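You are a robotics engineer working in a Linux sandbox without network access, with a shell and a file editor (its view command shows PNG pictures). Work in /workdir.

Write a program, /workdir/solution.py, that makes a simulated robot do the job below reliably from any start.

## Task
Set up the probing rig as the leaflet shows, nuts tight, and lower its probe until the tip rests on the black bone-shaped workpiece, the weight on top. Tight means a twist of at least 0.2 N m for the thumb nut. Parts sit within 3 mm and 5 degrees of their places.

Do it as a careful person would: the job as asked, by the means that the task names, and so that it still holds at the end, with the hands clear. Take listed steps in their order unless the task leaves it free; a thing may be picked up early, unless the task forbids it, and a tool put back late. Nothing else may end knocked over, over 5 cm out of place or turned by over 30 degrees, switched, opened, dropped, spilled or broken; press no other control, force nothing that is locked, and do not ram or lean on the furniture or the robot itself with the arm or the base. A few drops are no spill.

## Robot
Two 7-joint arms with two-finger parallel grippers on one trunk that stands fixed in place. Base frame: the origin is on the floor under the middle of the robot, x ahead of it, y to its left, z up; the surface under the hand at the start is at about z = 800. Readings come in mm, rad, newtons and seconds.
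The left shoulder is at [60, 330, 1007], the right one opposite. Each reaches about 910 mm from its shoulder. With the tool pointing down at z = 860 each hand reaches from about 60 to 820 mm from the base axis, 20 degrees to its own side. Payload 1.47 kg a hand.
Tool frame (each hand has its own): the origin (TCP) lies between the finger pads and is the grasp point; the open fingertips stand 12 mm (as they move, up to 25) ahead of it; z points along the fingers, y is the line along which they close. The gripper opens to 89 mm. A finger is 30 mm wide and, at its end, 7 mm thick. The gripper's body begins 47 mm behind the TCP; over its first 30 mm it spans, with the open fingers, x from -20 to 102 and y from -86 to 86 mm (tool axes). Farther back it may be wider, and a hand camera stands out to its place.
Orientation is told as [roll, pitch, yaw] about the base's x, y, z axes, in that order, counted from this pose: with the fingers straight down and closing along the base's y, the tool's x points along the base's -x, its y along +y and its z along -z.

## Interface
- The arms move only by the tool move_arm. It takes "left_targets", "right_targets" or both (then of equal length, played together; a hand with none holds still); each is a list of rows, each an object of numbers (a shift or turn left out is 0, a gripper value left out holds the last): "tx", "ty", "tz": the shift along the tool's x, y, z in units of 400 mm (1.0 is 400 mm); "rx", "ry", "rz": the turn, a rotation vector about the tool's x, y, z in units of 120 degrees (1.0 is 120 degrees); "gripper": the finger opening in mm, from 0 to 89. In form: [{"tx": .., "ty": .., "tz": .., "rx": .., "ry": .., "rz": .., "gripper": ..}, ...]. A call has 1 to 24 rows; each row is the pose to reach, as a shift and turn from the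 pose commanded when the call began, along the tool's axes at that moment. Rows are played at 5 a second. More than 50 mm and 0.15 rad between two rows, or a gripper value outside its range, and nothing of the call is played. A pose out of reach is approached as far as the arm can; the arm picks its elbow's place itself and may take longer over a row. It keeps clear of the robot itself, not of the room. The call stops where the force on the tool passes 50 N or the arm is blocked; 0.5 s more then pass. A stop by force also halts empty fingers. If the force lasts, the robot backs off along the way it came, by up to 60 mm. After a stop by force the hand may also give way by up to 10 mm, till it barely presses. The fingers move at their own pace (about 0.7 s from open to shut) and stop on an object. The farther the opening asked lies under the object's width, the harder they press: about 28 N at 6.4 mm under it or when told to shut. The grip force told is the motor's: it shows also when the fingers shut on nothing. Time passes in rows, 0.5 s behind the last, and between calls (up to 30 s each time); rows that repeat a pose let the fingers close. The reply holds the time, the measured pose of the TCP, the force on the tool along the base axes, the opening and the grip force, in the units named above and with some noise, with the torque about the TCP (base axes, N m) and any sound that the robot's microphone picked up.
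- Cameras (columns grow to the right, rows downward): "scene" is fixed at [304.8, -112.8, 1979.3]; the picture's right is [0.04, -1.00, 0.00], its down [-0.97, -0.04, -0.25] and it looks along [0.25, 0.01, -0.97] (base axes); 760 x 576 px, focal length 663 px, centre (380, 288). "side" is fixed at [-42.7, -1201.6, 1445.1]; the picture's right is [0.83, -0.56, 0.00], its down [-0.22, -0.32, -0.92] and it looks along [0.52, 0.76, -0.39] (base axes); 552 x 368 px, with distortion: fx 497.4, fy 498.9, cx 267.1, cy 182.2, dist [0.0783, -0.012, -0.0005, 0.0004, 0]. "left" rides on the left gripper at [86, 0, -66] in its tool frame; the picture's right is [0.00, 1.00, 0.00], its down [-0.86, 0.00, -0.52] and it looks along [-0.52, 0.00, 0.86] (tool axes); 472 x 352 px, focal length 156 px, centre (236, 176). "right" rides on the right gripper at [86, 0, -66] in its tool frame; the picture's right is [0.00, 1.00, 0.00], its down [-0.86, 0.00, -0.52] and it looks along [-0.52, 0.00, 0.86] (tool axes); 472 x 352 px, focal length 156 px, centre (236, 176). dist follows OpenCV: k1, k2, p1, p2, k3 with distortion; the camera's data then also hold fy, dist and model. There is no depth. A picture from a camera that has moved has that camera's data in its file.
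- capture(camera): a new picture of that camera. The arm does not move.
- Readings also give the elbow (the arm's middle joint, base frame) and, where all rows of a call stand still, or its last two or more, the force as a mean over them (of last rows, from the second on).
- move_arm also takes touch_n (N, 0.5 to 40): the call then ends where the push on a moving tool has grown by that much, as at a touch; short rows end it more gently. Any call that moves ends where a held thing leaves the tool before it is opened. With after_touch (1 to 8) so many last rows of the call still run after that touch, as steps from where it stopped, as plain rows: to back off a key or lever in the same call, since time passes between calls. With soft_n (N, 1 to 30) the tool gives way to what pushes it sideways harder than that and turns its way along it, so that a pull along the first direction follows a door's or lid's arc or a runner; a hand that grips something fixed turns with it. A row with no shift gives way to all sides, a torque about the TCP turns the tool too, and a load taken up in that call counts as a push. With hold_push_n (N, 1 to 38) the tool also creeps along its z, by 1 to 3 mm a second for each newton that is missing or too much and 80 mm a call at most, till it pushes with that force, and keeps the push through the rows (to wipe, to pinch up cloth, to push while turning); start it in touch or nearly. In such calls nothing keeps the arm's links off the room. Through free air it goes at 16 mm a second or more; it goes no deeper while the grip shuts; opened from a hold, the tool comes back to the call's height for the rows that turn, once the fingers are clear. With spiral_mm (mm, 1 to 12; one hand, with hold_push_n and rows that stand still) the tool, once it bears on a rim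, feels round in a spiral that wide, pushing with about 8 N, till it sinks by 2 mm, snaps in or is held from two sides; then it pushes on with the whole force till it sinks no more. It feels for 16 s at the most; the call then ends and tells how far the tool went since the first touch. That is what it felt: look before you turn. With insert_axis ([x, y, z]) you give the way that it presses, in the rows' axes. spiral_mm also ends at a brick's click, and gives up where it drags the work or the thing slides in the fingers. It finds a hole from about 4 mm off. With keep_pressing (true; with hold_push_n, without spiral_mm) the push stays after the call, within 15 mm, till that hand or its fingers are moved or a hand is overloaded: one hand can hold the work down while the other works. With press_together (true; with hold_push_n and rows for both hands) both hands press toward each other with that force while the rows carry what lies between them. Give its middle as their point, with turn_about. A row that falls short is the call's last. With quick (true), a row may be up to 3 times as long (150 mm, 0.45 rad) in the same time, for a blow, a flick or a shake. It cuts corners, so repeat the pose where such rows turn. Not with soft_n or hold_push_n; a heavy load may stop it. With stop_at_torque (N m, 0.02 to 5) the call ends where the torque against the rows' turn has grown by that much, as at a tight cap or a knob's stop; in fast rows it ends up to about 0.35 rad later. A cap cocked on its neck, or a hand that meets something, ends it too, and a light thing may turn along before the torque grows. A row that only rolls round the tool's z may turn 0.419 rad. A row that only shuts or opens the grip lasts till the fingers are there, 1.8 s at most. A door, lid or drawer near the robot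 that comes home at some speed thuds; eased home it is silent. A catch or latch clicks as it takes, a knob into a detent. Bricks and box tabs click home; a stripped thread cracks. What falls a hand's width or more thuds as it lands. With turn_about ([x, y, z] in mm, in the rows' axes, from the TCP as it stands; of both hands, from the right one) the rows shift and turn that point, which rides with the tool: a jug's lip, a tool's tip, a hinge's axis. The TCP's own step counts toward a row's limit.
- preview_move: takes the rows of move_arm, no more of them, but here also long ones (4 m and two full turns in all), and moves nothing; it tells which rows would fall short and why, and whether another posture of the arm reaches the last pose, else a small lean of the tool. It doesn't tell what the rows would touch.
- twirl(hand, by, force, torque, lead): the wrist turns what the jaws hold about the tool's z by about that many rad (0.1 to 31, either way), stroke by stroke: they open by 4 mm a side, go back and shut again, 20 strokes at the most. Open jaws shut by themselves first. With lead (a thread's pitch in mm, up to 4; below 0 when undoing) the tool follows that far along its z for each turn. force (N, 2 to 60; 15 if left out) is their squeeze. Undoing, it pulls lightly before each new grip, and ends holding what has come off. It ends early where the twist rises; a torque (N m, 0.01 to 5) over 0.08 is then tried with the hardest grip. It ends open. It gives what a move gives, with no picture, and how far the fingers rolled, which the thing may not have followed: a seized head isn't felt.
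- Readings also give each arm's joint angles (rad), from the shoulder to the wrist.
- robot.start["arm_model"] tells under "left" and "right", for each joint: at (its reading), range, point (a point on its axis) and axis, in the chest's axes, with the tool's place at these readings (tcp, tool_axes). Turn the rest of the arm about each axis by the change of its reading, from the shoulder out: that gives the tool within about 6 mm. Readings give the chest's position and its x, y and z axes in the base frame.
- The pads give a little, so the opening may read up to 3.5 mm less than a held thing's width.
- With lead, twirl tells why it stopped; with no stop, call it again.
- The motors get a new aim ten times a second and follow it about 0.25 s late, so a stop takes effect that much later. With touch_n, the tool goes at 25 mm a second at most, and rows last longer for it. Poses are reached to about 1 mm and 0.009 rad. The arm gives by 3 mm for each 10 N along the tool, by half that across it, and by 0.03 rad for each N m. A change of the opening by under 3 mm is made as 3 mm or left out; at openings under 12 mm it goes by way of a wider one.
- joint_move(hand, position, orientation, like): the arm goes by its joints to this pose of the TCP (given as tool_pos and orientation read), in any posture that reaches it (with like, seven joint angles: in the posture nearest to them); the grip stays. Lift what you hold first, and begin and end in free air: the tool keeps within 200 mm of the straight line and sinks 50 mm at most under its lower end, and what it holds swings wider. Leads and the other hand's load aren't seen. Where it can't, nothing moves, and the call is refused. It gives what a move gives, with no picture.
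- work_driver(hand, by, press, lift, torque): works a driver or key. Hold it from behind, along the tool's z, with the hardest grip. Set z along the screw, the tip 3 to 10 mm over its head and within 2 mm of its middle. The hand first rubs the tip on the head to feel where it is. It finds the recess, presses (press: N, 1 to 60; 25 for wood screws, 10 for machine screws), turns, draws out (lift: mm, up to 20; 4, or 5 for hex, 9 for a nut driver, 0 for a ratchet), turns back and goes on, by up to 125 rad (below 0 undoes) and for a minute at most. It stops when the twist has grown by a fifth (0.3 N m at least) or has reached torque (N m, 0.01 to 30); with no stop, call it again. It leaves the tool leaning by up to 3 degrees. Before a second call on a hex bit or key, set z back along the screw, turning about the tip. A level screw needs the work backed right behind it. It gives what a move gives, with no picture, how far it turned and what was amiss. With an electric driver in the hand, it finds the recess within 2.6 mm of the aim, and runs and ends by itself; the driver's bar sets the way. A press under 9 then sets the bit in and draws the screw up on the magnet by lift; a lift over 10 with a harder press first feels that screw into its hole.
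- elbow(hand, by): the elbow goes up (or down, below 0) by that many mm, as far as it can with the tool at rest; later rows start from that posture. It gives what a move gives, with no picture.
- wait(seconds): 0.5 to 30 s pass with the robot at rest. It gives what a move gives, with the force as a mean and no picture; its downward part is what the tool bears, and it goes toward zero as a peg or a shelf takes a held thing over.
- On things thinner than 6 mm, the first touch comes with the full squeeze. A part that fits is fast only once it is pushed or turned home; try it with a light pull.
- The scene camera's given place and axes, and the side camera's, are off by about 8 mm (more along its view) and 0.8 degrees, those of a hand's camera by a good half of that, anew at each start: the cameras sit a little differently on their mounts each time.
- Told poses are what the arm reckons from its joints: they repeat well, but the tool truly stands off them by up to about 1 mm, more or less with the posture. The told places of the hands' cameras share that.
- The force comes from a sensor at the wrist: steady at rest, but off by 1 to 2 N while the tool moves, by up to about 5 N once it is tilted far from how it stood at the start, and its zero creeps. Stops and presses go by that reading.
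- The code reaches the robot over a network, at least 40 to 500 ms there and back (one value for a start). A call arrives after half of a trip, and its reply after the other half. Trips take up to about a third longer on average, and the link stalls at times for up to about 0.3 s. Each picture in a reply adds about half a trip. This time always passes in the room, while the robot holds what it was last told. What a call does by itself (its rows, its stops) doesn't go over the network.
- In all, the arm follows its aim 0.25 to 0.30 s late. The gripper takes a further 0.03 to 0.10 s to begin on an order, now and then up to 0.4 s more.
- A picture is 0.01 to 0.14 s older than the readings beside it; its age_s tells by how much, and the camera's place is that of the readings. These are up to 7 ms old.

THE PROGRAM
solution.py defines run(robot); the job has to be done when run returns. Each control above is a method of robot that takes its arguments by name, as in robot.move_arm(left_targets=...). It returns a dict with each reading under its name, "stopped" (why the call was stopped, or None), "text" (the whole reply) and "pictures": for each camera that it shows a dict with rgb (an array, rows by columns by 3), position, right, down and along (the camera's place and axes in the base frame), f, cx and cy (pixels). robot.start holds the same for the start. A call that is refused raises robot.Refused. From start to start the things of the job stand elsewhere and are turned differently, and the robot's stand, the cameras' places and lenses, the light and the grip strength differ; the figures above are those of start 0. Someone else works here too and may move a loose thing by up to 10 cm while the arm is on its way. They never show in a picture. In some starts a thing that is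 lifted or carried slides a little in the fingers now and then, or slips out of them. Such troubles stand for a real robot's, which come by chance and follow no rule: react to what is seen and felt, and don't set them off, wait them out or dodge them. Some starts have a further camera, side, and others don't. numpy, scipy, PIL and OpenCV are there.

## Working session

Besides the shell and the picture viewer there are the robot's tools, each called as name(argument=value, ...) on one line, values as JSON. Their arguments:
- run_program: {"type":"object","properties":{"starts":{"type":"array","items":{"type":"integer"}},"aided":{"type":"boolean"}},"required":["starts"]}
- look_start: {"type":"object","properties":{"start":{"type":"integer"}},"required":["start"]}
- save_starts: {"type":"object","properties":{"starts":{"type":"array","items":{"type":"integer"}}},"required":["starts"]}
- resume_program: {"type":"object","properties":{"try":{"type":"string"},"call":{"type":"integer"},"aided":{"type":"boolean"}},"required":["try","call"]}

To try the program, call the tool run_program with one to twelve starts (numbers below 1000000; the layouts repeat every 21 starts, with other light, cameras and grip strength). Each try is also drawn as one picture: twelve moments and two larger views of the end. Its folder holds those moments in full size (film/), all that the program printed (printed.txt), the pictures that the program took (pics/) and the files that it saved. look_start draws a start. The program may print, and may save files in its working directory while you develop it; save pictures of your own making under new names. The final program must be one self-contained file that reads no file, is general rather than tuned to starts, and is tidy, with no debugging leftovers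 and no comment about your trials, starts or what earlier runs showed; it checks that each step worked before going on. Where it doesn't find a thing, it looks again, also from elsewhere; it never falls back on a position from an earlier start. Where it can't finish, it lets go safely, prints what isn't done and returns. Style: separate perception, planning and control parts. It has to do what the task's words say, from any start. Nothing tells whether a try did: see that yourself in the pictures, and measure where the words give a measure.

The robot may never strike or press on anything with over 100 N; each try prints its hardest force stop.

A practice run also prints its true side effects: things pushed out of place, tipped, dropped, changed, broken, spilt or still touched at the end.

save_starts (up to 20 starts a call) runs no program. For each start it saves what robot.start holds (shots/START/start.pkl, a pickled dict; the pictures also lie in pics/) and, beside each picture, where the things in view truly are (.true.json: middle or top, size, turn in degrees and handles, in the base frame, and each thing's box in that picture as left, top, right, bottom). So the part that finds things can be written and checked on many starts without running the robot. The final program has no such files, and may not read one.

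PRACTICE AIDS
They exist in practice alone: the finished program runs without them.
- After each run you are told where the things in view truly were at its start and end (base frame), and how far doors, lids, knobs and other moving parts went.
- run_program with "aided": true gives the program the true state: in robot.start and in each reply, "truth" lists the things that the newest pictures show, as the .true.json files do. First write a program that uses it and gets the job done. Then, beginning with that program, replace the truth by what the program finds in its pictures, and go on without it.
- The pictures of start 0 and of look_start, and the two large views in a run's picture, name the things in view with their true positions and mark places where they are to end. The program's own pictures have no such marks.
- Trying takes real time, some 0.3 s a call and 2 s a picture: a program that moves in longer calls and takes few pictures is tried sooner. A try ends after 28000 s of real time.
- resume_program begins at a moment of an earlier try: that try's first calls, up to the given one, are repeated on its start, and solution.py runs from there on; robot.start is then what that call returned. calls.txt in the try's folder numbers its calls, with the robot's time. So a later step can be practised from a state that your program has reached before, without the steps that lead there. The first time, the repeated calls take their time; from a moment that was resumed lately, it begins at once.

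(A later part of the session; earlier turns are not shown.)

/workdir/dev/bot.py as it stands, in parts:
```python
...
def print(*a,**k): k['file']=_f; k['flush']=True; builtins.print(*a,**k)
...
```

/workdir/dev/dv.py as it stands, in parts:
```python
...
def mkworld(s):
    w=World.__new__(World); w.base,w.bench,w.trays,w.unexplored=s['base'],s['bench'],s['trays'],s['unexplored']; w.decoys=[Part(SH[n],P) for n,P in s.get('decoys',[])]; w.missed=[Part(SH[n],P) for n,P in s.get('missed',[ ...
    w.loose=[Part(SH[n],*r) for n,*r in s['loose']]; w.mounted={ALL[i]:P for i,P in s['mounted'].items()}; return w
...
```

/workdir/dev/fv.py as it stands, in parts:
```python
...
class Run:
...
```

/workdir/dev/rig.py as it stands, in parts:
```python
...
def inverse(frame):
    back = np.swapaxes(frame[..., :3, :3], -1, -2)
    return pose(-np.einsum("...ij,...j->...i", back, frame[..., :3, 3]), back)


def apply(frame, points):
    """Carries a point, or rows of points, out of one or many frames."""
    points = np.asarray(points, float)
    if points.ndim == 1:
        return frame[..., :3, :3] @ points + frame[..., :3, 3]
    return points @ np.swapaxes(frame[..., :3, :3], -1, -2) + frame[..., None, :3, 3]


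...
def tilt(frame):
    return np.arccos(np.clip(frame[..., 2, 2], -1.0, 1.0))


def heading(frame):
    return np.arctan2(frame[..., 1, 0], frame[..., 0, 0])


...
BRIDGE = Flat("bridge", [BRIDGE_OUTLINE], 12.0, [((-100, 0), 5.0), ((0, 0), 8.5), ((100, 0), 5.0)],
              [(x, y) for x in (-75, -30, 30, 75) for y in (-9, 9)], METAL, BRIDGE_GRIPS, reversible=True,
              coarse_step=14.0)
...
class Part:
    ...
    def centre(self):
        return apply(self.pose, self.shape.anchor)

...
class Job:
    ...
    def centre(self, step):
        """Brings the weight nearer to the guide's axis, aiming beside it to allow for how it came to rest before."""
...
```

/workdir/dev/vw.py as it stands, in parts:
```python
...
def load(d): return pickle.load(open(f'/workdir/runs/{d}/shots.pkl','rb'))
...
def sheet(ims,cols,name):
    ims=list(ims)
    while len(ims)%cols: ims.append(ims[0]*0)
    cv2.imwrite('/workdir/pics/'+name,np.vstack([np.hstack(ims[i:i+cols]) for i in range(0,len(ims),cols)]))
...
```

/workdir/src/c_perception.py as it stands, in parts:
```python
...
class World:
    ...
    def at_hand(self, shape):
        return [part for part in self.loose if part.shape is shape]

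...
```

```bash
cd /workdir && sed -n 260,690p src/d_planning.py
```

```text
grasps_of = functools.cache(Grasps)


def same_poses(shape, frame):
    """The poses in which a shape takes up the same room."""
    if not shape.round:
        return frame @ pose(np.zeros(3), about("z", [0.0, np.pi][:1 + shape.reversible]))
    across = unit(np.cross(UP, frame[:3, 2]) + [0.0, 1e-4, 0.0])
    across = unit(across - (across @ frame[:3, 2]) * frame[:3, 2])
    frame = pose(frame[:3, 3], np.stack([np.cross(across, frame[:3, 2]), across, frame[:3, 2]], 1))
    if abs(frame[2, 2]) > 0.9:
        rolls = np.arange(0.0, 360.0, 15.0)
    else:
        rolls = np.add.outer([0.0, 180.0], [0.0, -5.0, 5.0, -15.0, 15.0, -30.0, 30.0]).ravel()
    poses = frame @ pose(np.zeros(3), about("z", np.radians(rolls)))
    if shape.reversible and frame[2, 2] < 0.9:
        poses = np.vstack([poses, poses @ pose(shape.height * UP, about("x", np.pi))])
    return poses


@dataclass
class Stance:
    """How the hand stands at a part: the part's pose, the tool's pose and the arm's posture."""

    part: np.ndarray
    tool: np.ndarray
    joints: np.ndarray


class Station:
    """A place where a part rests or is to go, with the cost of each grasp there for each arm.

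    `depth` is how far the part has to go straight up to be free, and `gap` how much wider than the part the fingers
    open. Grasps that are not along the part's axis cost `off_axis` more, and so do tool poses near `shunned` ones."""

    def __init__(self, shape, frame, arms, terrain, depth, gap, skews=SQUARE, off_axis=0.0, shunned=()):
        self.frame, self.arms, self.terrain, self.depth, self.gap = frame, arms, terrain, depth, gap
        self.grasps = grasps = grasps_of(shape)
        skews, self.parts = np.array(skews), same_poses(shape, frame)
        pinches = np.einsum("gij,gj->gi", inverse(grasps.tools)[:, :3], at_height(grasps.pinches, 1.0))
        spins = turn(np.c_[skews[:, :2], np.zeros(len(skews))])
        about_pinches = pose(pinches[:, None] - np.einsum("sij,gj->gsi", spins, pinches), spins)
        self.holds = np.float32(grasps.tools[:, None] @ about_pinches)
        self.prices = np.float32(np.stack([self._first_sift(np.float32(part) @ self.holds, shunned) + skews[:, 2]
                                           for part in self.parts], 1))
        self.prices[~grasps.axial] += off_axis
        self.floor = self.prices.min((1, 2))
        self.costs = np.full((len(arms), len(grasps.costs)), np.nan)
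        self.stances = {}

    def _first_sift(self, tools, shunned):
        """A price for the hand's lean, or infinity where one of its outermost corners would plainly hit something."""
        leans = np.arccos(np.clip(-tools[..., 2, 2], -1.0, 1.0))
        camera_low = np.maximum(-tools[..., 2, 0], 0.0)
        prices = 0.8 * leans + 1.5 * camera_low ** 2 + 2.5 * np.maximum(leans - 0.9, 0.0) * (self.grasps.shape is PROBE)
        prices[(leans > 1.7) | (camera_low > 0.8)] = np.inf
        for width in np.unique(self.grasps.widths):
            chosen = np.isfinite(prices) & (self.grasps.widths == width)[:, None]
            corners = apply(tools[chosen], hand_corners(width, self.gap))
            prices[chosen] += np.where(self.terrain.headroom(corners, 1.5) > 1.2, 0.0, np.inf)
        for tool in shunned:
            prices += 1.5 * ((np.linalg.norm(tools[..., :3, 3] - tool[:3, 3], axis=-1) < 15.0)
                             & (np.sum(tools[..., :3, :3] * tool[:3, :3], (-1, -2)) > 2.8))
        return prices

    def rate(self, grasps):
        """The costs of these grasps here, for each arm."""
        fresh = grasps[np.isnan(self.costs[0, grasps])]
        self.costs[:, fresh] = np.inf
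        rows, parts, skews = np.nonzero(np.isfinite(self.prices[fresh]))
        rows = fresh[rows]
        tools, prices = self.parts[parts] @ self.holds[rows, skews], self.prices[rows, parts, skews]
        for width in np.unique(self.grasps.widths[rows]):
            same = self.grasps.widths[rows] == width
            prices[same] += np.maximum(*(crowding(self.terrain, tools[same], width + gap) for gap in (0.0, self.gap)))
        for number, arm in enumerate(self.arms):
            wrists = tools[:, :3, 3] - 247.0 * tools[:, :3, 2]
            near = np.flatnonzero(np.isfinite(prices) & (np.linalg.norm(wrists - arm.shoulder, axis=1) < 730.0))
            if not len(near):
                continue
            joints, awkward = arm.solve(tools[near])
            awkward = np.maximum(awkward, arm.solve(raised(tools[near], max(self.depth + 8.0, 30.0)), joints)[1])
            awkward[self.terrain.headroom(arm.forearm(joints), 19.5) < 10.0] = np.inf
            for k, posture, cost in zip(near, joints, prices[near] + 0.5 * awkward):
                if cost < self.costs[number, rows[k]]:
                    self.costs[number, rows[k]] = cost
                    self.stances[number, rows[k]] = Stance(self.parts[parts[k]], tools[k].copy(), posture.copy())
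        return self.costs[:, grasps]


@dataclass
class Move:
    """One arm takes a part from one station to another in one grasp."""

    cost: float
    arm: int
    grasp: int
    source: Station
    target: Station

    @property
    def pick(self):
        return self.source.stances[self.arm, self.grasp]

    @property
    def place(self):
        return self.target.stances[self.arm, self.grasp]

    @property
    def width(self):
        return self.source.grasps.widths[self.grasp]

    @property
    def hold(self):
        """The part's pose in the tool's frame."""
        return inverse(self.source.grasps.tools[self.grasp])

    def placing(self, frame, hold):
        """The tool's pose that sets the part, held as it now is, in a new frame of the target."""
        askew = self.hold @ inverse(self.place.part) @ self.place.tool
        return frame @ inverse(self.target.frame) @ self.place.part @ inverse(hold) @ askew


def plan_move(source, target, limit=np.inf):
    """The cheapest move between two stations that costs less than `limit`, or None."""
    grasps = source.grasps
    floor = grasps.costs + source.floor + target.floor
    order = np.argsort(floor)
    best = None
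    for batch in np.array_split(order, len(order) // 24 + 1):
        batch = batch[floor[batch] + 0.3 < limit]
        if not len(batch):
            break
        batch = batch[np.isfinite(source.rate(batch).min(0))]
        costs = grasps.costs[batch] + source.rate(batch) + target.rate(batch)
        if len(batch) and costs.min() < limit:
            arm, k = np.unravel_index(costs.argmin(), costs.shape)
            limit = costs.min()
            best = Move(limit, int(arm), int(batch[k]), source, target)
    return best


def free_spots(bench, terrain, arms, near, size, count=3):
    """Roomy spots on the table, within easy reach and not far from a point."""
    points = apply(bench, lattice(np.arange(-290.0, 100.0, 15.0), np.arange(-510.0, 560.0, 15.0), [0.0]))
    rooms = np.zeros(len(points))
    for radius in np.arange(12.0, 200.0, 12.0):
        rings = points[:, None] + at_height(circle(radius, count=int(radius / 2) + 6), 0.0)
        rooms[(rooms == radius - 12.0) & (terrain.height(rings, 7.5).max(1) <= TABLE_LEVEL + 0.5)] = radius
    arm = min(arms, key=lambda one: np.linalg.norm(one.shoulder - near))
    reach = np.linalg.norm((points - arm.shoulder)[:, :2], axis=1)
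    costs = (np.abs(reach - 420.0) / 100 + np.linalg.norm(points - near, axis=1) / 250
             - np.minimum(rooms, size + 100.0) / 35)
    costs[(rooms < size + 15.0) | (reach < 230.0)] = np.inf
    spots = []
    while len(spots) < count and np.isfinite(costs.min()):
        spots.append(points[costs.argmin()])
        costs[np.linalg.norm(points - spots[-1], axis=1) < 110.0] = np.inf
    return spots


def rest_stations(shape, spots, arms, terrain, lying):
    """Stations where a part can be stood or laid on the table.

    A flat part is laid down by leaning it past its balance, so that it falls on its face as the fingers open wide."""
    gap, rotations = RELEASE_GAP, np.eye(3)[None]
    if not shape.round:
        rotations = about("z", np.arange(4 if shape.reversible else 8) * np.pi / 4)
        if lying:
            slope = np.arctan2(shape.breadth, shape.height) - 0.25
            gap, rotations = TIPPING_GAP, np.vstack([rotations @ about("x", side * slope) for side in (-1.0, 1.0)])
    elif lying:
        rotations = about("z", np.arange(6 if shape.reversible else 12) * np.pi / 6) @ about("y", np.pi / 2)
    if not spots or shape in ((ROUND, WEIGHT) if lying else (PROBE,)):
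        return []
    return [Station(shape, frame, arms, terrain, 0.0, gap)
            for frame in resting_poses(shape, np.array(spots), rotations)]


def plan_transfer(source, goal, rests):
    """The first move on the cheapest way to the goal: straight there, or by way of one or two rests on the table.

    `rests(lying)` gives the stations at which the part can be stood or laid down."""
    rest_price, dear = 3.0, 14.0
    best = plan_move(source, goal, dear)
    limit = best.cost if best else 3 * dear
    onward = {}
    for lying in (False, True)[:1 + source.grasps.shape.round]:
        if limit < (rest_price + 2.5) * (1 + lying) and not (lying and not onward):
            break
        standing = dict(onward)
        for rest in rests(lying):
            first = plan_move(source, rest, min(dear, limit - rest_price - 1.0))
            if lying and first is None:
                continue
            ways = [(goal, 0.0)] + [(station, cost + rest_price) for station, cost in standing.items()]
            onward[rest] = np.inf
            for station, cost in ways:
                move = plan_move(rest, station, min(dear, onward[rest] - cost, limit - cost - rest_price))
                onward[rest] = move.cost + cost if move else onward[rest]
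            if first and first.cost + rest_price + onward[rest] < limit:
                best, limit = first, first.cost + rest_price + onward[rest]
    return best


def ways_out(part, world, arms, snags):
    """Straight shifts that are open to a part, each with a cost for how far it then still is from lying free.

    `snags` are places where it could not be grasped."""
    terrain, cell, half = world.terrain(part), 4.0, 70
    shifts = lattice(*[np.arange(-half, half + 1) * cell] * 2, [0.0])
    skin = part.skin[np.argsort(part.skin[:, 2])[:int(0.6 * len(part.skin))]]
    skins, centres = np.float32(skin[::len(skin) // 80 + 1] + shifts[:, None]), part.centre + shifts
    overlaps = -terrain.headroom(skins, -3.0).reshape(2 * half + 1, -1)
    border = 50.0 + part.shape.size / 2
    brink = ~world.on_table(centres, border) & world.on_table(part.centre, border)
    shut = (overlaps > max(overlaps[half, half], 0.0) + 1.5) | brink.reshape(overlaps.shape)
    reaches = np.min([apart(centres, arm.shoulder) for arm in arms], 0)
    cramped = np.maximum(np.maximum(reaches - EASY_REACH, NEAREST_REACH - reaches), 0.0) / 30
    for price, margin, height in CRAMPS:
        cramped += price * (terrain.height(skins, margin).max(1) > terrain.height(centres) + height)
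    for snag in snags:
        cramped += 1.5 * np.exp(-(apart(centres, snag) / 50.0) ** 2)
    cramped = remaining = np.float32(np.where(shut, 99.0, cramped.reshape(shut.shape)))
    for _ in range(2 * half):
        by_neighbour = cv2.erode(remaining, np.ones((3, 3))) + 0.012 * cell
        remaining = np.where(shut, remaining, np.minimum(remaining, by_neighbour))
    lengths = np.arange(1, half // 2) * cell
    rays = circle(1.0, count=24)[:, None] * lengths[:, None]
    cells = tuple(np.moveaxis(np.int32(np.rint(rays / cell)) + half, -1, 0))
    costs = np.minimum(cramped, remaining + 0.5)[cells] + 0.003 * lengths
    usable = (np.cumsum(shut[cells], 1) == 0) & (np.arange(len(lengths)) % 3 == 0) & (lengths > 10.0)
    return at_height(rays[usable], 0.0), costs[usable]


def pressing_poses(part, seed, count=2500):
    """Tool poses at which the shut fingertips lie on top of a part, with a price for leaning or being off centre."""
    random, skin = np.random.default_rng(seed), part.skin
    leans = at_height(random.normal(size=(count, 2)) * random.uniform(0.0, 0.6, (count, 1)), 0.0)
    rotations = turn(leans) @ tool_rotation(random.uniform(0.0, 2 * np.pi, count))
    top = skin[skin[:, 2] > skin[:, 2].max() - 1.0]
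    middle = top.mean(0)
    places = middle + (random.choice(top, count) - middle) * random.uniform(0.0, 0.7, (count, 1))
    tools = pose(places + random.normal(size=(count, 3)) * 6.0 - finger_reach(0.0) * rotations[:, :, 2], rotations)
    tips = apply(tools, at_height(lattice(spaced(-15.0, 15.0, 3.0), [-6.0, 0.0, 6.0]), finger_reach(0.0)))
    rooms = tips[..., 2] - np.minimum(*(Terrain(0.0, pieces).height(tips) for pieces in ([top], part.pieces())))
    bearing = rooms < rooms.min(1, keepdims=True) + 0.7
    off_middle = apart(np.einsum("nk,nkj->nj", bearing, tips) / bearing.sum(1, keepdims=True), middle)
    prices = off_middle / min(part.shape.size, 40.0) + 0.8 * np.linalg.norm(leans, axis=1) + 0.3 / bearing.sum(1)
    return raised(tools, -rooms.min(1)), np.where(rooms.min(1) < 50.0, prices, np.inf)


def dab_targets(tool, load):
    """Tool poses round the likeliest one, from which a held part's foot may find its opening.

    A long part's foot is most likely off because it has swung between the pads, so the tool swings the other way."""
    if load.shape is not PROBE:
        return shifted(tool, at_height(np.vstack([[0.0, 0.0], circle(1.3, count=6), circle(2.6, count=10)]), 0.0))
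    offsets = np.array([(4.0 * along + 2.0 * (across % 2), 3.3 * across)
                        for along in range(-3, 4) for across in (0, -1, 1)])
    offsets = offsets[np.argsort(np.linalg.norm(offsets / [5.0, 2.0], axis=1))]
    twists = np.c_[np.outer(offsets[:, 1], tool[:3, 1]), np.outer(offsets[:, 0] / PROBE.anchor[2], tool[:3, 1])]
    return twisted(tool, twists, apply(tool, load.centre))


def righting(shape, leaning, upright, closing):
    """The motion that takes a leaning part upright once pads have squared it along their `closing` direction."""
    head, axis = apply(leaning, shape.anchor), leaning[:3, 2]
    shift = (apply(upright, shape.anchor) - head) * [1.0, 1.0, 0.0]
    shift, axis = (vector - (vector @ closing) * closing for vector in (shift, axis))
    return twisted(np.eye(4), np.r_[shift, turn_vector(swing(unit(axis), UP))], head)


class Planner:
    """Chooses which part to take next, with which arm and how."""

    def __init__(self, world, arms):
        self.world, self.arms, self.shunned, self.snags = world, arms, [], []

    def next_move(self, step):
        """The part to move next for a step, a move for it if it can be grasped, and whether that move mounts it."""
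        world = self.world
        in_the_way = world.in_the_way(step)
        parts = sorted(world.at_hand(step.shape),
                       key=lambda part: (part not in in_the_way, abs(part.pose[2, 2]) < 0.95, -part.support))
        blockers = [other for other in in_the_way if other.shape is not step.shape]
        if not blockers:
            for part in parts:
                if not world.lying_over(part) and (way := self._towards(step, part, world.terrain(part))):
                    return part, *way
            blockers = [other for part in parts for other in world.lying_over(part)]
            blockers += [part for part in parts if not part.shape.round and tilt(part.pose) > 0.8]
        stuck = []
        for other in blockers or self._crowding_out(step, parts):
            if move := self.clearing(other):
                return other, move, False
            stuck.append(other)
        return (stuck or parts)[0], None, False

    def nudging(self, part):
        """How to draw a part that cannot be grasped towards more room, with the shut fingertips on top of it.

        Gives the arm's number, its stance at the start, and the shift."""
        terrain, whole = self.world.terrain(part), self.world.terrain()
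        self.snags.append(Part(part.shape, part.pose))
        snags = [old.centre for old in self.snags if old.shape is part.shape]
        shifts, shift_prices = ways_out(part, self.world, self.arms, snags)
        tools, prices = pressing_poses(part, len(self.snags))
        prices += crowding(whole, raised(tools, 4.0), 0.0)
        free = np.argsort(prices)[:min(np.isfinite(prices).sum(), 900)]
        tools, prices, best, limit = tools[free], prices[free], None, np.inf
        for number, arm in enumerate(self.arms if len(tools) else ()):
            joints, awkward = arm.solve(tools)
            awkward = np.maximum(awkward, arm.solve(raised(tools, 35.0), joints)[1])
            starts = np.where(whole.headroom(arm.forearm(joints), 19.5) > 10.0, prices + 0.3 * awkward, np.inf)
            for price, shift in sorted(zip(shift_prices, shifts), key=lambda pair: pair[0]):
                left = np.argsort(starts)[:min(np.sum(starts + price < limit), 80)]
                if not len(left):
                    break
                path = np.outer(spaced(0.0, 1.0, 12.0 / np.linalg.norm(shift))[1:], shift)
                crowded = np.max([crowding(terrain, shifted(tools[left], way), 0.0) for way in path], 0)
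                costs = starts[left] + price + 0.5 * crowded
                if costs.min() < limit:
                    costs += 0.1 * arm.solve(shifted(tools[left], shift + 35.0 * UP), joints[left])[1]
                if costs.min() < limit:
                    limit, k = costs.min(), left[costs.argmin()]
                    best = number, Stance(part.pose, tools[k], joints[k]), shift
        if best is None:
            raise Setback(f"there is no way to take the {part.shape.name}", part.centre)
        return best

    def cut_short(self, move):
        """The move changed so that the held part goes to a rest on the table, or else back to where it came from."""
        shape = move.source.grasps.shape
        rests = self._rests(Part(shape, move.source.frame), self.world.terrain())
        for lying in (False, True):
            costs = {rest: rest.rate(np.array([move.grasp]))[move.arm, 0] for rest in rests(lying)}
            if costs and np.isfinite(min(costs.values())):
                return Move(move.cost, move.arm, move.grasp, move.source, min(costs, key=costs.get))
        return Move(move.cost, move.arm, move.grasp, move.source, move.source)

    def on_the_spot(self, step):
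        """A move that tells how to hold a step's part where it is mounted; a nut has to be held along its axis."""
        gap, skews, off_axis = (RELEASE_GAP, NUT_SKEWS, np.inf) if step.thread else (SWAYING_GAP, SQUARE, 0.0)
        seat = Station(step.shape, self.world.goal(step), self.arms, self.world.terrain(step), 0.0, gap, skews,
                       off_axis, self.shunned)
        if (move := plan_move(seat, seat)) is None:
            raise Setback(f"there is no way to take the {step.shape.name} in its place")
        return move

    def clearing(self, part):
        """A move that sets a part aside, or None."""
        terrain = self.world.terrain(part)
        rests = self._rests(part, terrain)
        for source, lying in itertools.product(self._sources(part, terrain), (False, True)):
            if moves := [move for rest in rests(lying) if (move := plan_move(source, rest))]:
                return min(moves, key=lambda move: move.cost)
        return None

    def drawing_near(self, allowance):
        """How to drag the base by a stud that is too far off for its nut to be turned, or None.

        Gives the arm's number, its stance with one open finger behind the stud, and the pull."""
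        world, terrain = self.world, self.world.terrain()
        ways = [(number, foot, (arm.shoulder - foot) * [1.0, 1.0, 0.0])
                for foot in (world.goal(stud)[:3, 3] for stud in STUDS) for number, arm in enumerate(self.arms)]
        number, foot, way = max((min(pair, key=lambda one: np.linalg.norm(one[2])) for pair in (ways[:2], ways[2:])),
                                key=lambda one: np.linalg.norm(one[2]))
        excess = np.linalg.norm(way) - SCREWING_REACH
        if excess < 0.0 or allowance < 8.0:
            return None
        turns, sides, skews, heights = lattice(np.arange(-0.75, 0.8, 0.15), [-1.0, 1.0], [0.0, 0.06, 0.12, 0.2],
                                               np.arange(62.0, 104.0, 8.0)).T
        directions = about("z", turns) @ unit(way)
        lengths = np.minimum((excess + 14.0) / np.cos(turns), allowance)
        rotations = (turn(np.cross(directions, UP) * -skews[:, None])
                     @ tool_rotation(np.arctan2(directions[:, 1], directions[:, 0]) + sides * np.pi / 2))
        slack = 7.0 + skews * (STUD_HEIGHT - heights)
        ahead = WIDE_OPEN / 2 - STUD.radius - slack
        tools = pose(foot + np.outer(heights, UP) + directions * ahead[:, None], rotations)
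        joints, awkward = self.arms[number].solve(tools)
        costs = (crowding(terrain, tools, WIDE_OPEN) + 0.3 * awkward + 3.0 * skews + 0.04 * heights + np.abs(turns)
                 + 0.3 * np.maximum(excess - lengths * np.cos(turns), 0.0))
        costs += self.arms[number].solve(raised(tools, STUD_HEIGHT + 25.0 - heights), joints)[1] * 0.3
        rims = apply(world.base, at_height(walk(BASE_OUTLINE, 5.0)[0], 0.0)) + (directions * lengths[:, None])[:, None]
        plates = [plate for plate in world.plates() if plate.shape is not BASE]
        for price, parts in ((0.5, plates), (0.15, world.loose)):
            beside = Terrain(0.0, [piece for part in parts for piece in part.pieces()])
            costs += price * np.sum(beside.height(rims, 3.0) > 0.0, 1)
        best = np.argmin(costs)
        if not np.isfinite(costs[best]):
            return None
        return number, Stance(world.base, tools[best], joints[best]), directions[best] * (lengths + slack)[best]

    def _crowding_out(self, step, parts):
        """The loose parts without which one of the given parts could be brought to the step's place."""
        world = self.world
        for part, other in itertools.product(parts, world.loose):
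            nearness = min(apart(other.centre, point) for point in (part.centre, world.goal(step)[:3, 3]))
            if (other is not part and nearness < part.shape.size + other.shape.size + 90.0
                    and self._towards(step, part, world.terrain(part, other))):
                yield other

    def _towards(self, step, part, terrain):
        goal, rests = self._goal(step, terrain), self._rests(part, terrain)
        for source in self._sources(part, terrain):
            if move := plan_transfer(source, goal, rests):
                return move, move.target is goal
        return None

    def _sources(self, part, terrain):
        depth = max(0.0, -terrain.headroom(part.skin, 9.0))
        for skews in (SQUARE, PICK_SKEWS):
            yield Station(part.shape, part.pose, self.arms, terrain, depth, PICK_GAP, skews, shunned=self.shunned)

    def _goal(self, step, terrain):
        return Station(step.shape, self.world.goal(step), self.arms, terrain, step.stroke, RELEASE_GAP,
                       off_axis=1.0 * (step.thread > 0.0), shunned=self.shunned)

    def _rests(self, part, terrain):
        spots = functools.cache(lambda: free_spots(self.world.bench, terrain, self.arms, part.centre, part.shape.size))
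        return functools.cache(lambda lying: rest_stations(part.shape, spots(), self.arms, terrain, lying))
```

View /workdir/runs/038_start188/film.png

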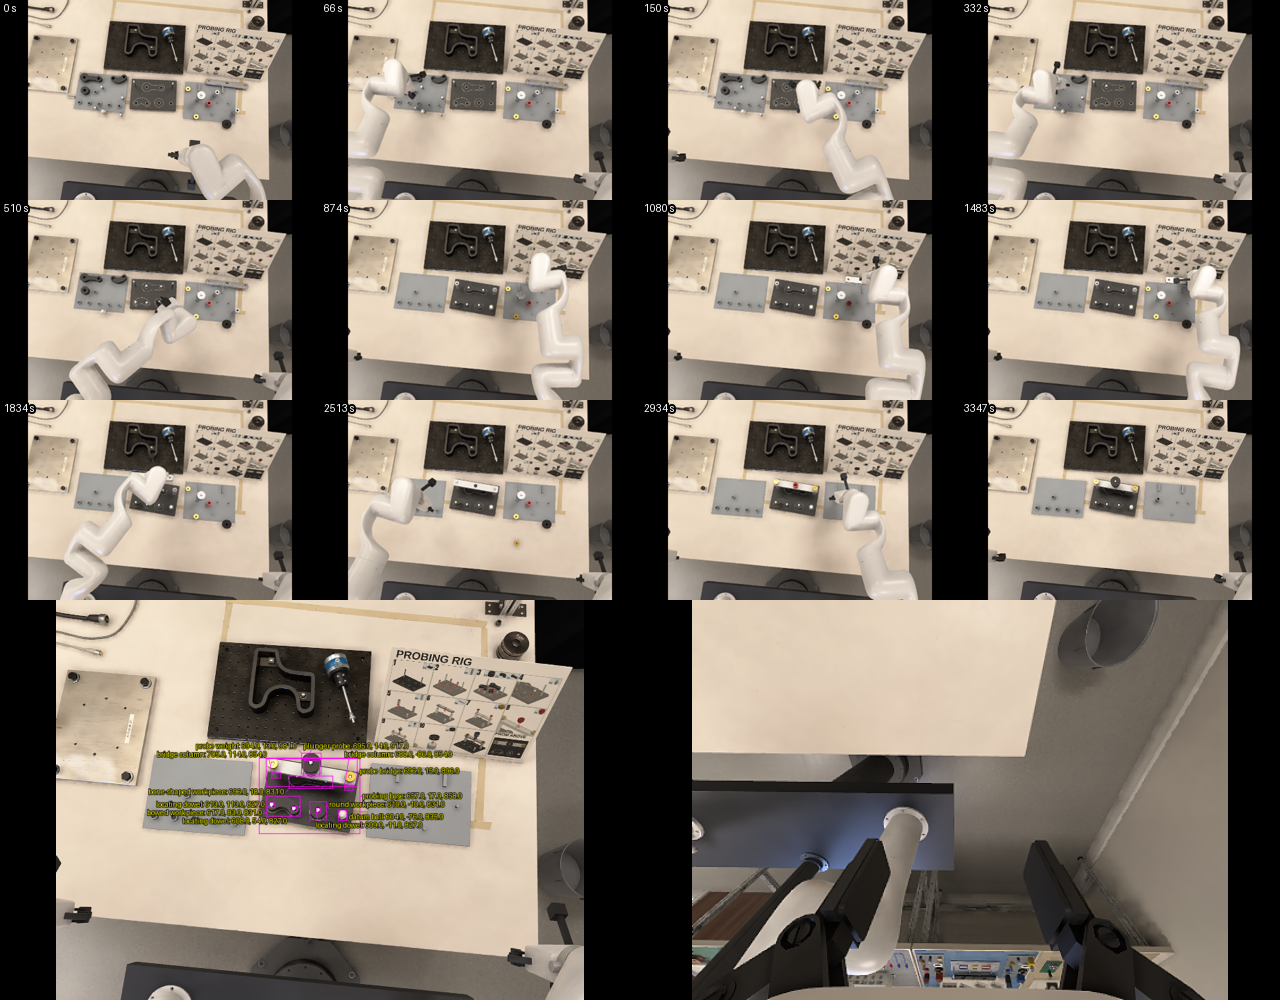

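```bash
cd /workdir/dev && cat > g7.py <<'X'
from fv import *
R=Run('038_start188'); R.seat,nx,s=pickle.load(open('sv/038_start188.pkl','rb')); w=mkworld(s)
P=[(n,c) for n,c in R.P if 840<R.T[n]<1850]
print(' '.join(f'{n}{c[0]}@{R.T[n]:.0f}' for n,c in P))
L=[l.split() for l in open(R.d+'/calls.txt')]
print(' '.join(f"{l[0]}{l[3][0]}" for l in L if 840<float(l[1])<1120))
X
python3 g7.py
```

```text
Traceback (most recent call last):
  File "/workdir/dev/g7.py", line 3, in <module>
    P=[(n,c) for n,c in R.P if 840<R.T[n]<1850]
                                   ~~~^^^
KeyError: 0
```

```bash
cd /workdir/dev && sed -i 's/R.T\[n\]<1850/R.T.get(n,0)<1850/' g7.py && python3 g7.py
```

```text
528r@857 531r@863 540r@878 543r@881 548r@886 551r@907 559r@924 562r@926 571r@936 574r@939 587r@973 590r@976 593r@980 596r@984 599r@986 612r@1027 615r@1030 618r@1034 621r@1037 624r@1040 639r@1074 642r@1076 645r@1080 648r@1083 651r@1086 666r@1121 669r@1128 672r@1134 675r@1142 678r@1145 693r@1172 696r@1178 700r@1188 703r@1195 706r@1197 711r@1202 715r@1207 718r@1218 732r@1242 735r@1245 738r@1248 741r@1252 744r@1254 759r@1293 763r@1306 766r@1313 769r@1316 772r@1319 787r@1350 790r@1358 793r@1364 796r@1367 799r@1370 805r@1376 808r@1388 811r@1393 824r@1410 827r@1414 830r@1416 833r@1430 836r@1439 851r@1464 854r@1466 857r@1477 860r@1483 863r@1495 875r@1512 879r@1516 882r@1518 885r@1534 888r@1539 902r@1561 905r@1564 908r@1576 911r@1583 914r@1594 929r@1615 932r@1618 935r@1630 938r@1635 941r@1643 954r@1659 957r@1662 960r@1676 964r@1683 967r@1688 981r@1709 984r@1713 987r@1716 990r@1733 993r@1739 1007r@1760 1010r@1763 1013r@1766 1016r@1770 1019r@1786 1035l@1812 1039l@1817 1042l@1820 1045l@1834 1048l@1840
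521m 522w 523c 524m 525w 526c 527m 528j 529j 530m 531m 532m 533m 534m 535j 536j 537w 538c 539j 540w 541c 542j 543w 544c 545j 546w 547c 548j 549w 550c 551m 552j 553j 554m 555m 556m 557m 558m 559j 560j 561w 562c 563j 564w 565c 566j 567w 568c 569j 570w 571c 572j 573w 574c 575m 576j 577j 578m 579m 580m 581m 582m 583m 584m 585j 586j 587w 588c 589j 590w 591c 592j 593w 594c 595j 596w 597c 598j 599w 600c 601m 602j 603m 604m 605m 606m 607m 608m 609m 610j 611j 612j 613w 614c 615j 616w 617c 618j 619w 620c 621j 622w 623c 624j 625w 626c 627m 628j 629j 630j 631m 632m 633m 634m 635m 636m 637m 638j 639j 640w 641c 642j 643w 644c 645j 646w 647c 648j 649w 650c 651j 652w 653c 654j 655j 656j 657w 658c 659j 660j 661w 662c 663j 664w 665c
```

```bash
cd /workdir/dev && cat > g8.py <<'X'
from fv import *
R=Run(sys.argv[1]); ims=[]
for n in map(int,sys.argv[2:]):
    c=[c for k,c in R.P if k==n][0]
    im=cv2.resize(cv2.imread(f'{R.d}/pics/{n:03d}_{c}.png'),(472,352)); cv2.putText(im,str(n),(5,20),0,.7,(0,255,0),2); ims.append(im)
sheet(ims,3,'a.png')
X
python3 g8.py 038_start188 543 590 615 642 672 700 735 766 793 827 854 932
```

```text
(no output)
```

View /workdir/pics/a.png

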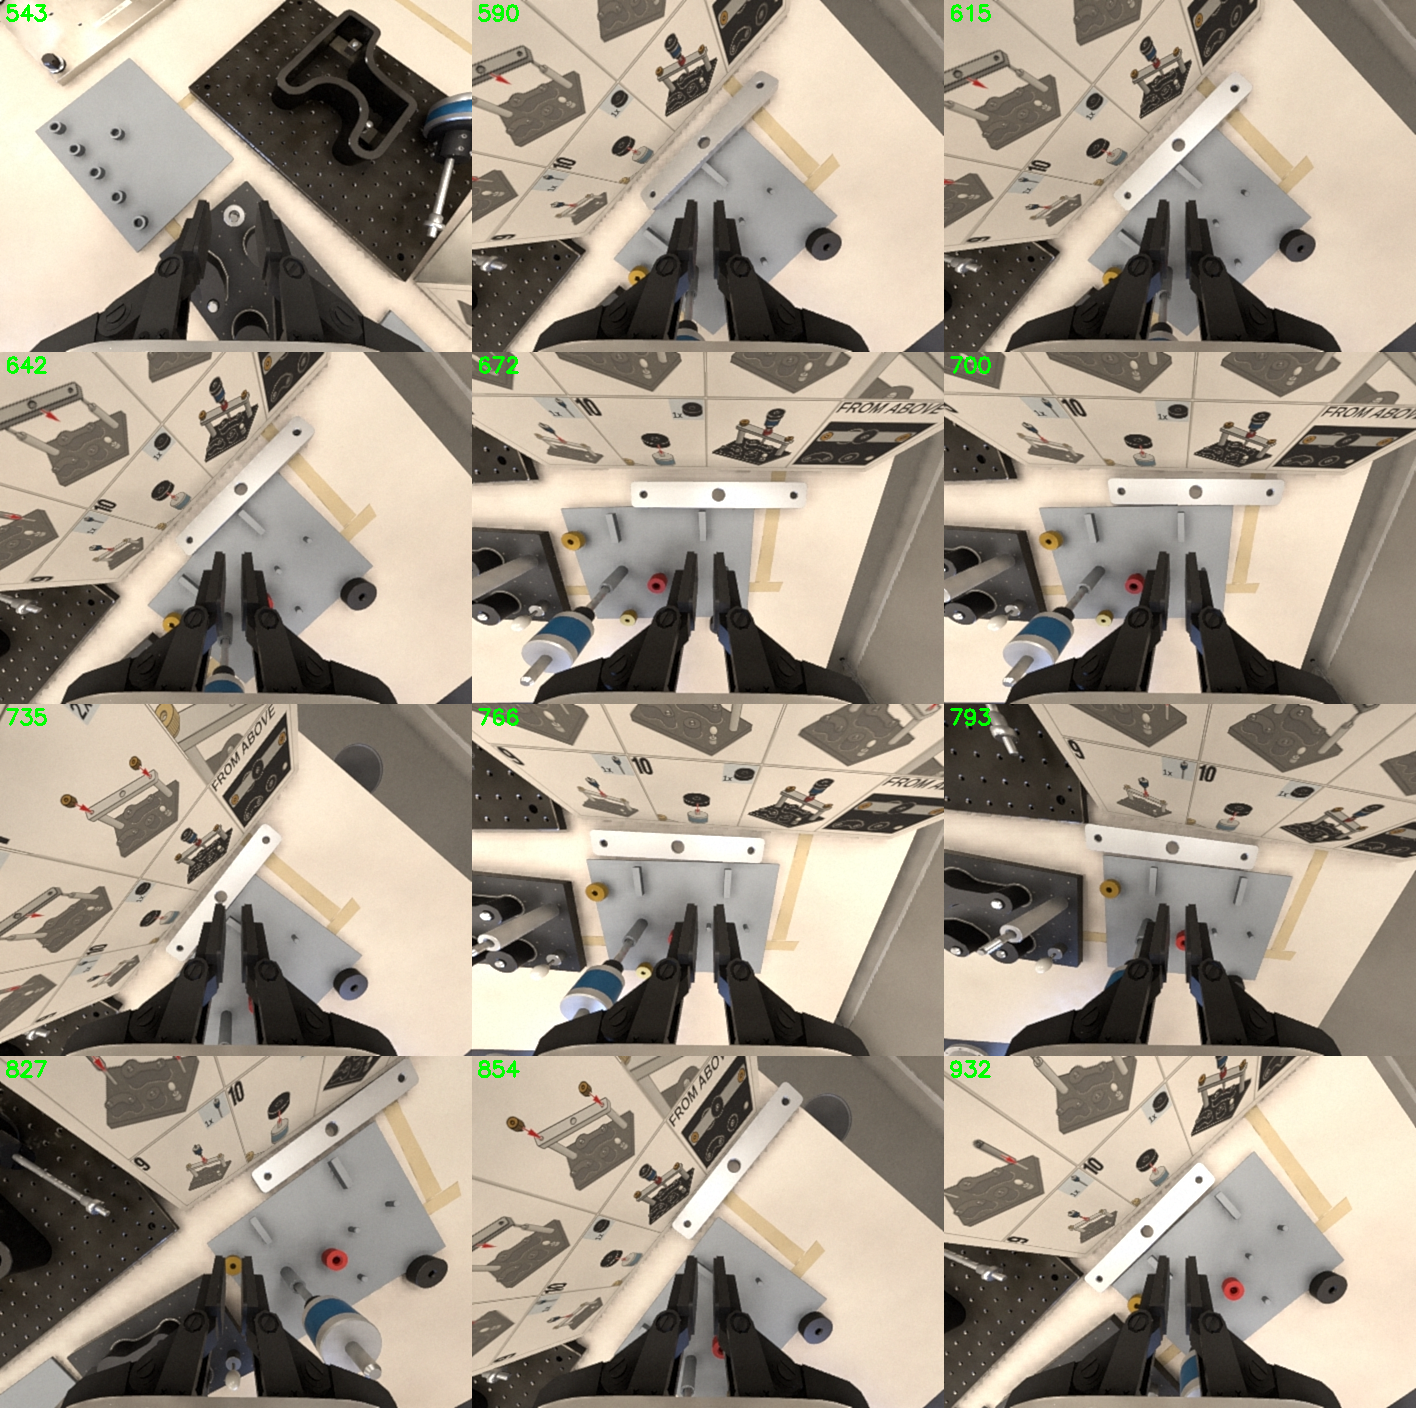

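```bash
cd /workdir/dev && ls ../shots | sort -n | tr '\n' ' '; python3 - <<'X'
from fv import *
for f in sorted(glob.glob('sv/*.pkl')):
    seat,nx,s=pickle.load(open(f,'rb')); w=mkworld(s)
    for p in w.at_hand(BRIDGE):
        print(f[-7:-4],int(f[-7:-4])%21,'bench',w.bench[:2,3].round(0),'bridge',p.centre.round(0),'local',apply(inverse(w.bench),p.centre).round(0),'tilt',np.degrees(tilt(p.pose)).round(0),'head',np.degrees(heading(p.pose)).round(0))
import json
for d in sorted(glob.glob('../shots/*'),key=lambda d:int(d.split('/')[-1])):
    T={}
    for f in glob.glob(d+'/pics/*.true.json'):
        for t in json.load(open(f))['things']:
            if t['name']=='probe bridge': T=t
    if T: print(d.split('/')[-1],T['centre'],T['yaw'],T.get('tilt'),end='; ')
X
for r in 028_start20 029_start104 029_start125 034_start104; do echo $r; grep -v '^ *$' ../runs/$r/printed.txt | cut -c1-150 | tail -12; done
```

```text
0 1 2 3 4 5 6 7 8 9 10 11 12 13 14 15 16 17 18 19 20 21 22 23 24 25 26 27 28 29 30 31 32 33 34 35 36 37 38 39 168 0 bench [661. -33.] bridge [ 739. -328.  821.] local [  77. -295.   21.] tilt 0.0 head 91.0
169 1 bench [561.  62.] bridge [ 635. -236.  822.] local [  74. -298.   22.] tilt 0.0 head 90.0
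170 2 bench [661. -36.] bridge [ 736. -335.  822.] local [  75. -300.   22.] tilt 0.0 head 90.0
171 3 bench [611.  15.] bridge [ 685. -285.  822.] local [  75. -300.   22.] tilt 0.0 head 90.0
172 4 bench [563. 113.] bridge [ 636. -185.  821.] local [  74. -299.   21.] tilt 0.0 head 90.0
173 5 bench [561.  64.] bridge [ 640. -280.  821.] local [  80. -344.   21.] tilt 0.0 head 80.0
174 6 bench [662. -35.] bridge [ 735. -334.  821.] local [  73. -299.   21.] tilt 0.0 head 90.0
175 7 bench [709.  65.] bridge [ 793. -303.  821.] local [  83. -368.   21.] tilt 0.0 head 90.0
176 8 bench [560. -84.] bridge [ 635. -386.  821.] local [  76. -302.   21.] tilt 0.0 head 90.0
177 9 bench [662.  64.] bridge [ 730. -257.  822.] local [  69. -321.   22.] tilt 0.0 head 92.0
178 10 bench [611. -36.] bridge [ 686. -334.  821.] local [  75. -299.   21.] tilt 0.0 head 90.0
179 11 bench [561. -17.] bridge [ 641. -271.  822.] local [  81. -254.   22.] tilt 0.0 head 92.0
180 12 bench [561.  16.] bridge [ 634. -284.  822.] local [  73. -300.   22.] tilt 0.0 head 93.0
181 13 bench [662.  15.] bridge [ 735. -285.  821.] local [  74. -300.   21.] tilt 0.0 head 90.0
182 14 bench [661.  67.] bridge [ 735. -235.  822.] local [  75. -301.   22.] tilt 0.0 head 90.0
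183 15 bench [660.  15.] bridge [ 734. -286.  822.] local [  75. -301.   22.] tilt 0.0 head 90.0
184 16 bench [661. -34.] bridge [ 735. -334.  822.] local [  75. -300.   22.] tilt 0.0 head 90.0
185 17 bench [609.  14.] bridge [ 685. -286.  821.] local [  77. -300.   21.] tilt 0.0 head 90.0
186 18 bench [561. -37.] bridge [ 632. -333.  821.] local [  71. -296.   21.] tilt 0.0 head 88.0
187 19 bench [609.  65.] bridge [ 698. -257.  819.] local [  90. -322.   19.] tilt 0.0 head 91.0
188 20 bench [661.  15.] bridge [ 769. -372.  815.] local [ 109. -387.   15.] tilt 35.0 head 88.0
0 [739.0, -326.0, 822.0] -88.0 0; 1 [635.0, -235.0, 822.0] -90.0 0; 2 [735.0, -335.0, 822.0] -90.0 0; 3 [685.0, -285.0, 822.0] -90.0 0; 4 [635.0, -185.0, 822.0] -90.0 0; 5 [641.0, -280.0, 822.0] 81.0 0; 6 [735.0, -335.0, 822.0] -90.0 0; 7 [792.0, -303.0, 822.0] -90.0 0; 8 [635.0, -385.0, 822.0] -90.0 0; 9 [731.0, -258.0, 822.0] 92.0 0; 10 [685.0, -335.0, 822.0] -90.0 0; 11 [641.0, -270.0, 822.0] -88.0 0; 12 [634.0, -285.0, 822.0] -87.0 0; 13 [735.0, -285.0, 822.0] -90.0 0; 14 [735.0, -235.0, 822.0] -90.0 0; 15 [735.0, -285.0, 822.0] -90.0 0; 16 [735.0, -335.0, 822.0] -90.0 0; 17 [685.0, -285.0, 822.0] -90.0 0; 18 [631.0, -333.0, 822.0] -92.0 0; 19 [699.0, -258.0, 822.0] -89.0 0; 20 [769.0, -373.0, 815.0] 88.0 35; 21 [739.0, -326.0, 822.0] -88.0 0; 22 [635.0, -235.0, 822.0] -90.0 0; 23 [735.0, -335.0, 822.0] -90.0 0; 24 [685.0, -285.0, 822.0] -90.0 0; 25 [635.0, -185.0, 822.0] -90.0 0; 26 [641.0, -280.0, 822.0] 81.0 0; 27 [735.0, -335.0, 822.0] -90.0 0; 28 [792.0, -303.0, 822.0] -90.0 0; 29 [635.0, -385.0, 822.0] -90.0 0; 30 [731.0, -258.0, 822.0] 92.0 0; 31 [685.0, -335.0, 822.0] -90.0 0; 32 [641.0, -270.0, 822.0] -88.0 0; 33 [634.0, -285.0, 822.0] -87.0 0; 34 [735.0, -285.0, 822.0] -90.0 0; 35 [735.0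, -235.0, 822.0] -90.0 0; 36 [735.0, -285.0, 822.0] -90.0 0; 37 [735.0, -335.0, 822.0] -90.0 0; 38 [685.0, -285.0, 822.0] -90.0 0; 39 [631.0, -333.0, 822.0] -92.0 0; 028_start20
029_start104
Trying again: the weight is not where it was
Trying again: there is no way to take the weight
Trying again: there is no way to take the weight
Trying again: there is no way to take the weight
Trying again: there is no way to take the weight
Trying again: there is no way to take the weight
Trying again: there is no way to take the weight
Trying again: there is no way to take the weight
Trying again: there is no way to take the weight
Trying again: there is no way to take the weight
Giving up: there is no way to take the weight
Not done: placing a weight
029_start125
Trying again: the dowel slipped
Trying again: the column slipped
The rig is set up.
034_start104
[ WARN:0@420.846] global loadsave.cpp:1063 imwrite_ Unsupported depth image for selected encoder is fallbacked to CV_8U.
The rig is set up.
```

```bash
cd /workdir/dev && grep -n -i "bridge" ../runs/034_start104/log.txt | cut -c1-220 | head -20; grep -n -i "bridge" ../runs/028_start20/log.txt | cut -c1-220 | head -12; ls ../shots/20; sed -n 1,60p p2.py
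```

```text
697:[720 1151s c101] === STEP 11 bridge
698:[720 1151s c106] NOTE nograsp bridge [ 769. -372.  814.] tilt 33 sup 0.61
706:[726 1171s c107] SETBACK the fingers did not meet the bridge
721:[744 1196s c110] PLAN bridge [ 772. -372.  812.] tilt 16 sup 0.63 R cost 10.9 grasp 2.94 lean 15>15 direct [697.  16. 890.] 0
725:[748 1204s c110]   fit follow_part bridge sup 0.61 seen 724 moved [-0.1 -0.7 -0.2] [ 3. -2. -0.] TRUTH [-0.8  0.5  1. ] tilt 15.4/10
746:[766 1228s c113] PLAN bridge [ 772. -373.  812.] tilt 15 sup 0.63 R cost 12.6 grasp 4.66 lean 11>10 direct [697.  16. 890.] 0
750:[770 1235s c113]   fit follow_part bridge sup 0.61 seen 791 moved [-0.  0. -0.] [ 3. -4.  0.] TRUTH [-0.8  0.5  0.8] tilt 15.2/10
753:[773 1239s c113]   fit follow_part bridge sup 0.62 seen 1638 moved [0.2 0.9 0.1] [ 1. -5.  1.] TRUTH [-0.6  1.3  0.6] tilt 15.0/10
759:[779 1252s c114] SETBACK the bridge slipped
777:[797 1273s c114]   fit fit_mounted bridge sup 0.11 seen 2871 moved [-0.7  0.1 -0. ] [4. 1. 1.] TRUTH [-13.4 230.8  93. ] tilt 0.2/24
806:[824 1330s c125] PLAN bridge [ 709. -213.  820.] tilt 3 sup 0.69 R cost 4.2 grasp 1.77 lean 15>15 direct [696.  16. 890.] 0
812:[830 1341s c125]   fit follow_part bridge sup 0.50 seen 554 moved [ 0.6 -0.9 -0. ] [ 0. -0. -1.] TRUTH [0.6 1.3 1.7] tilt 2.9/24
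815:[833 1345s c126]   fit follow_part bridge sup 0.55 seen 1183 moved [ 0.1 -0.2 -0. ] [-2.  1.  1.] TRUTH [0.7 1.1 1.7] tilt 2.8/24
819:[836 1350s c126] SETBACK the fingers did not get hold of the bridge
838:[854 1374s c130] PLAN bridge [ 699. -206.  816.] tilt 16 sup 0.55 R cost 2.5 grasp 1.13 lean 16>0 via [ 369. -254.  800.] 0
842:[858 1384s c130]   fit follow_part bridge sup 0.70 seen 551 moved [ 0.1  0.2 -0.1] [-2.  1. -1.] TRUTH [ 0.3  1.2 -0.6] tilt 16.0/18
845:[861 1387s c130]   fit follow_part bridge sup 0.71 seen 1212 moved [-0.   0.1 -0.2] [-6.  2. -0.] TRUTH [ 0.3  1.3 -0.6] tilt 16.2/18
860:[876 1412s c130] PLAN bridge [ 368. -254.  806.] tilt 0 sup 1.00 L cost 2.4 grasp 0.96 lean 15>15 direct [696.  17. 890.] 0
865:[881 1421s c130]   fit follow_part bridge sup 0.80 seen 620 moved [ 0.7  0.4 -0.3] [0. 0. 1.] TRUTH [ 1.1  0.5 -0.3] tilt 0.0/0
868:[884 1426s c130]   fit follow_part bridge sup 0.80 seen 1402 moved [ 0.1  0.1 -0.4] [ 0.  0. -0.] TRUTH [ 1.3  0.6 -0.4] tilt 0.0/0
606:[584 900s c101] === STEP 11 bridge
607:[584 900s c107] NOTE nograsp bridge [ 769. -373.  814.] tilt 33 sup 0.59
642:[623 969s c114] PLAN bridge [ 773. -376.  811.] tilt 7 sup 0.81 R cost 13.4 grasp 7.12 lean 15>15 direct [697.  15. 890.] 0
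646:[627 976s c114]   fit follow_part bridge sup 0.78 seen 544 moved [ 0.1 -0.1 -0.2] [-3.  2.  0.] TRUTH [-0.3  0.1 -0.4] tilt 7.0/10
649:[630 979s c114]   fit follow_part bridge sup 0.79 seen 1162 moved [ 0.1  0.1 -0.5] [-4.  3.  0.] TRUTH [-0.2  0.2 -0.5] tilt 7.2/10
660:[639 995s c114] SETBACK the bridge slipped
677:[657 1014s c115]   fit fit_mounted bridge sup 0.12 seen 2518 moved [-0.  -0.6  0.4] [5. 0. 2.] TRUTH [-80.6 245.2 109.4] tilt 0.3/8
689:[669 1034s c123] PLAN bridge [ 777. -231.  814.] tilt 7 sup 0.84 R cost 10.0 grasp 4.66 lean 18>10 direct [696.  15. 890.] 0
693:[673 1042s c123]   fit follow_part bridge sup 0.65 seen 764 moved [ 0.2 -0.2 -0.2] [-1.  0. -1.] TRUTH [-0.2 -0.1 -0.3] tilt 7.3/8
696:[676 1046s c123]   fit follow_part bridge sup 0.66 seen 1591 moved [ 0.1  0.2 -0.4] [-3.  1.  1.] TRUTH [-0.1  0.1 -0.3] tilt 7.4/8
700:[679 1052s c124] SETBACK the fingers did not get hold of the bridge
719:[698 1076s c132] NOTE nograsp bridge [ 789. -232.  806.] tilt 0 sup 0.72
pics
start.pkl
from dv import *
import re
def hidden(w,step,frame,views):
    fits=[]
    for cover in ([],[Part(step.shape,frame)]):
        for view in views: view.hide_behind(w.things(step)+cover)
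        fits.append(fit(BASE_PRINT,w.base,views,leeway(0.3),(1.0,0.8)))
    a,b=fits
    return (a.support*(a.seen+30)-b.support*(b.seen+30))/(a.seen-b.seen+1e-6),a.seen-b.seen
res={}
for d in sorted(glob.glob('/workdir/runs/03[46]_*')):
    run=os.path.basename(d); L=open(d+'/log.txt').read().split('\n'); N=ns(run)
    for l in L:
        m=re.match(r'\[(\d+) .*=== STEP (\d+)',l)
        if not m or not 3<=int(m[2])<=8: continue
        n=int(m[1]); i=int(m[2]); k=max(j for j,x in enumerate(N) if x<=n)
        V=[lv(run,x) for x in N[k-1:k+1]]; w=V[-1].world
        for j in range(i-1,8):
            s=STEPS[j]
            if j>=5 and all(mm in w.mounted for mm in s.mates):
                f=w.find_on_place(s,V)
                if f.seen>150:
                    h,n_=hidden(w,s,f.pose,V)
                    res.setdefault((s.shape.name,j==i-1),[]).append((round(float(h),2),int(n_),round(float(f.support),2)))
            if j==i-1: w.mounted[s]=inverse(w.base)@w.goal(s)
for k,v in res.items():
    v.sort(); print(k,len(v),'median',v[len(v)//2],v[:4],v[-4:],'min n',min(x[1] for x in v))
```

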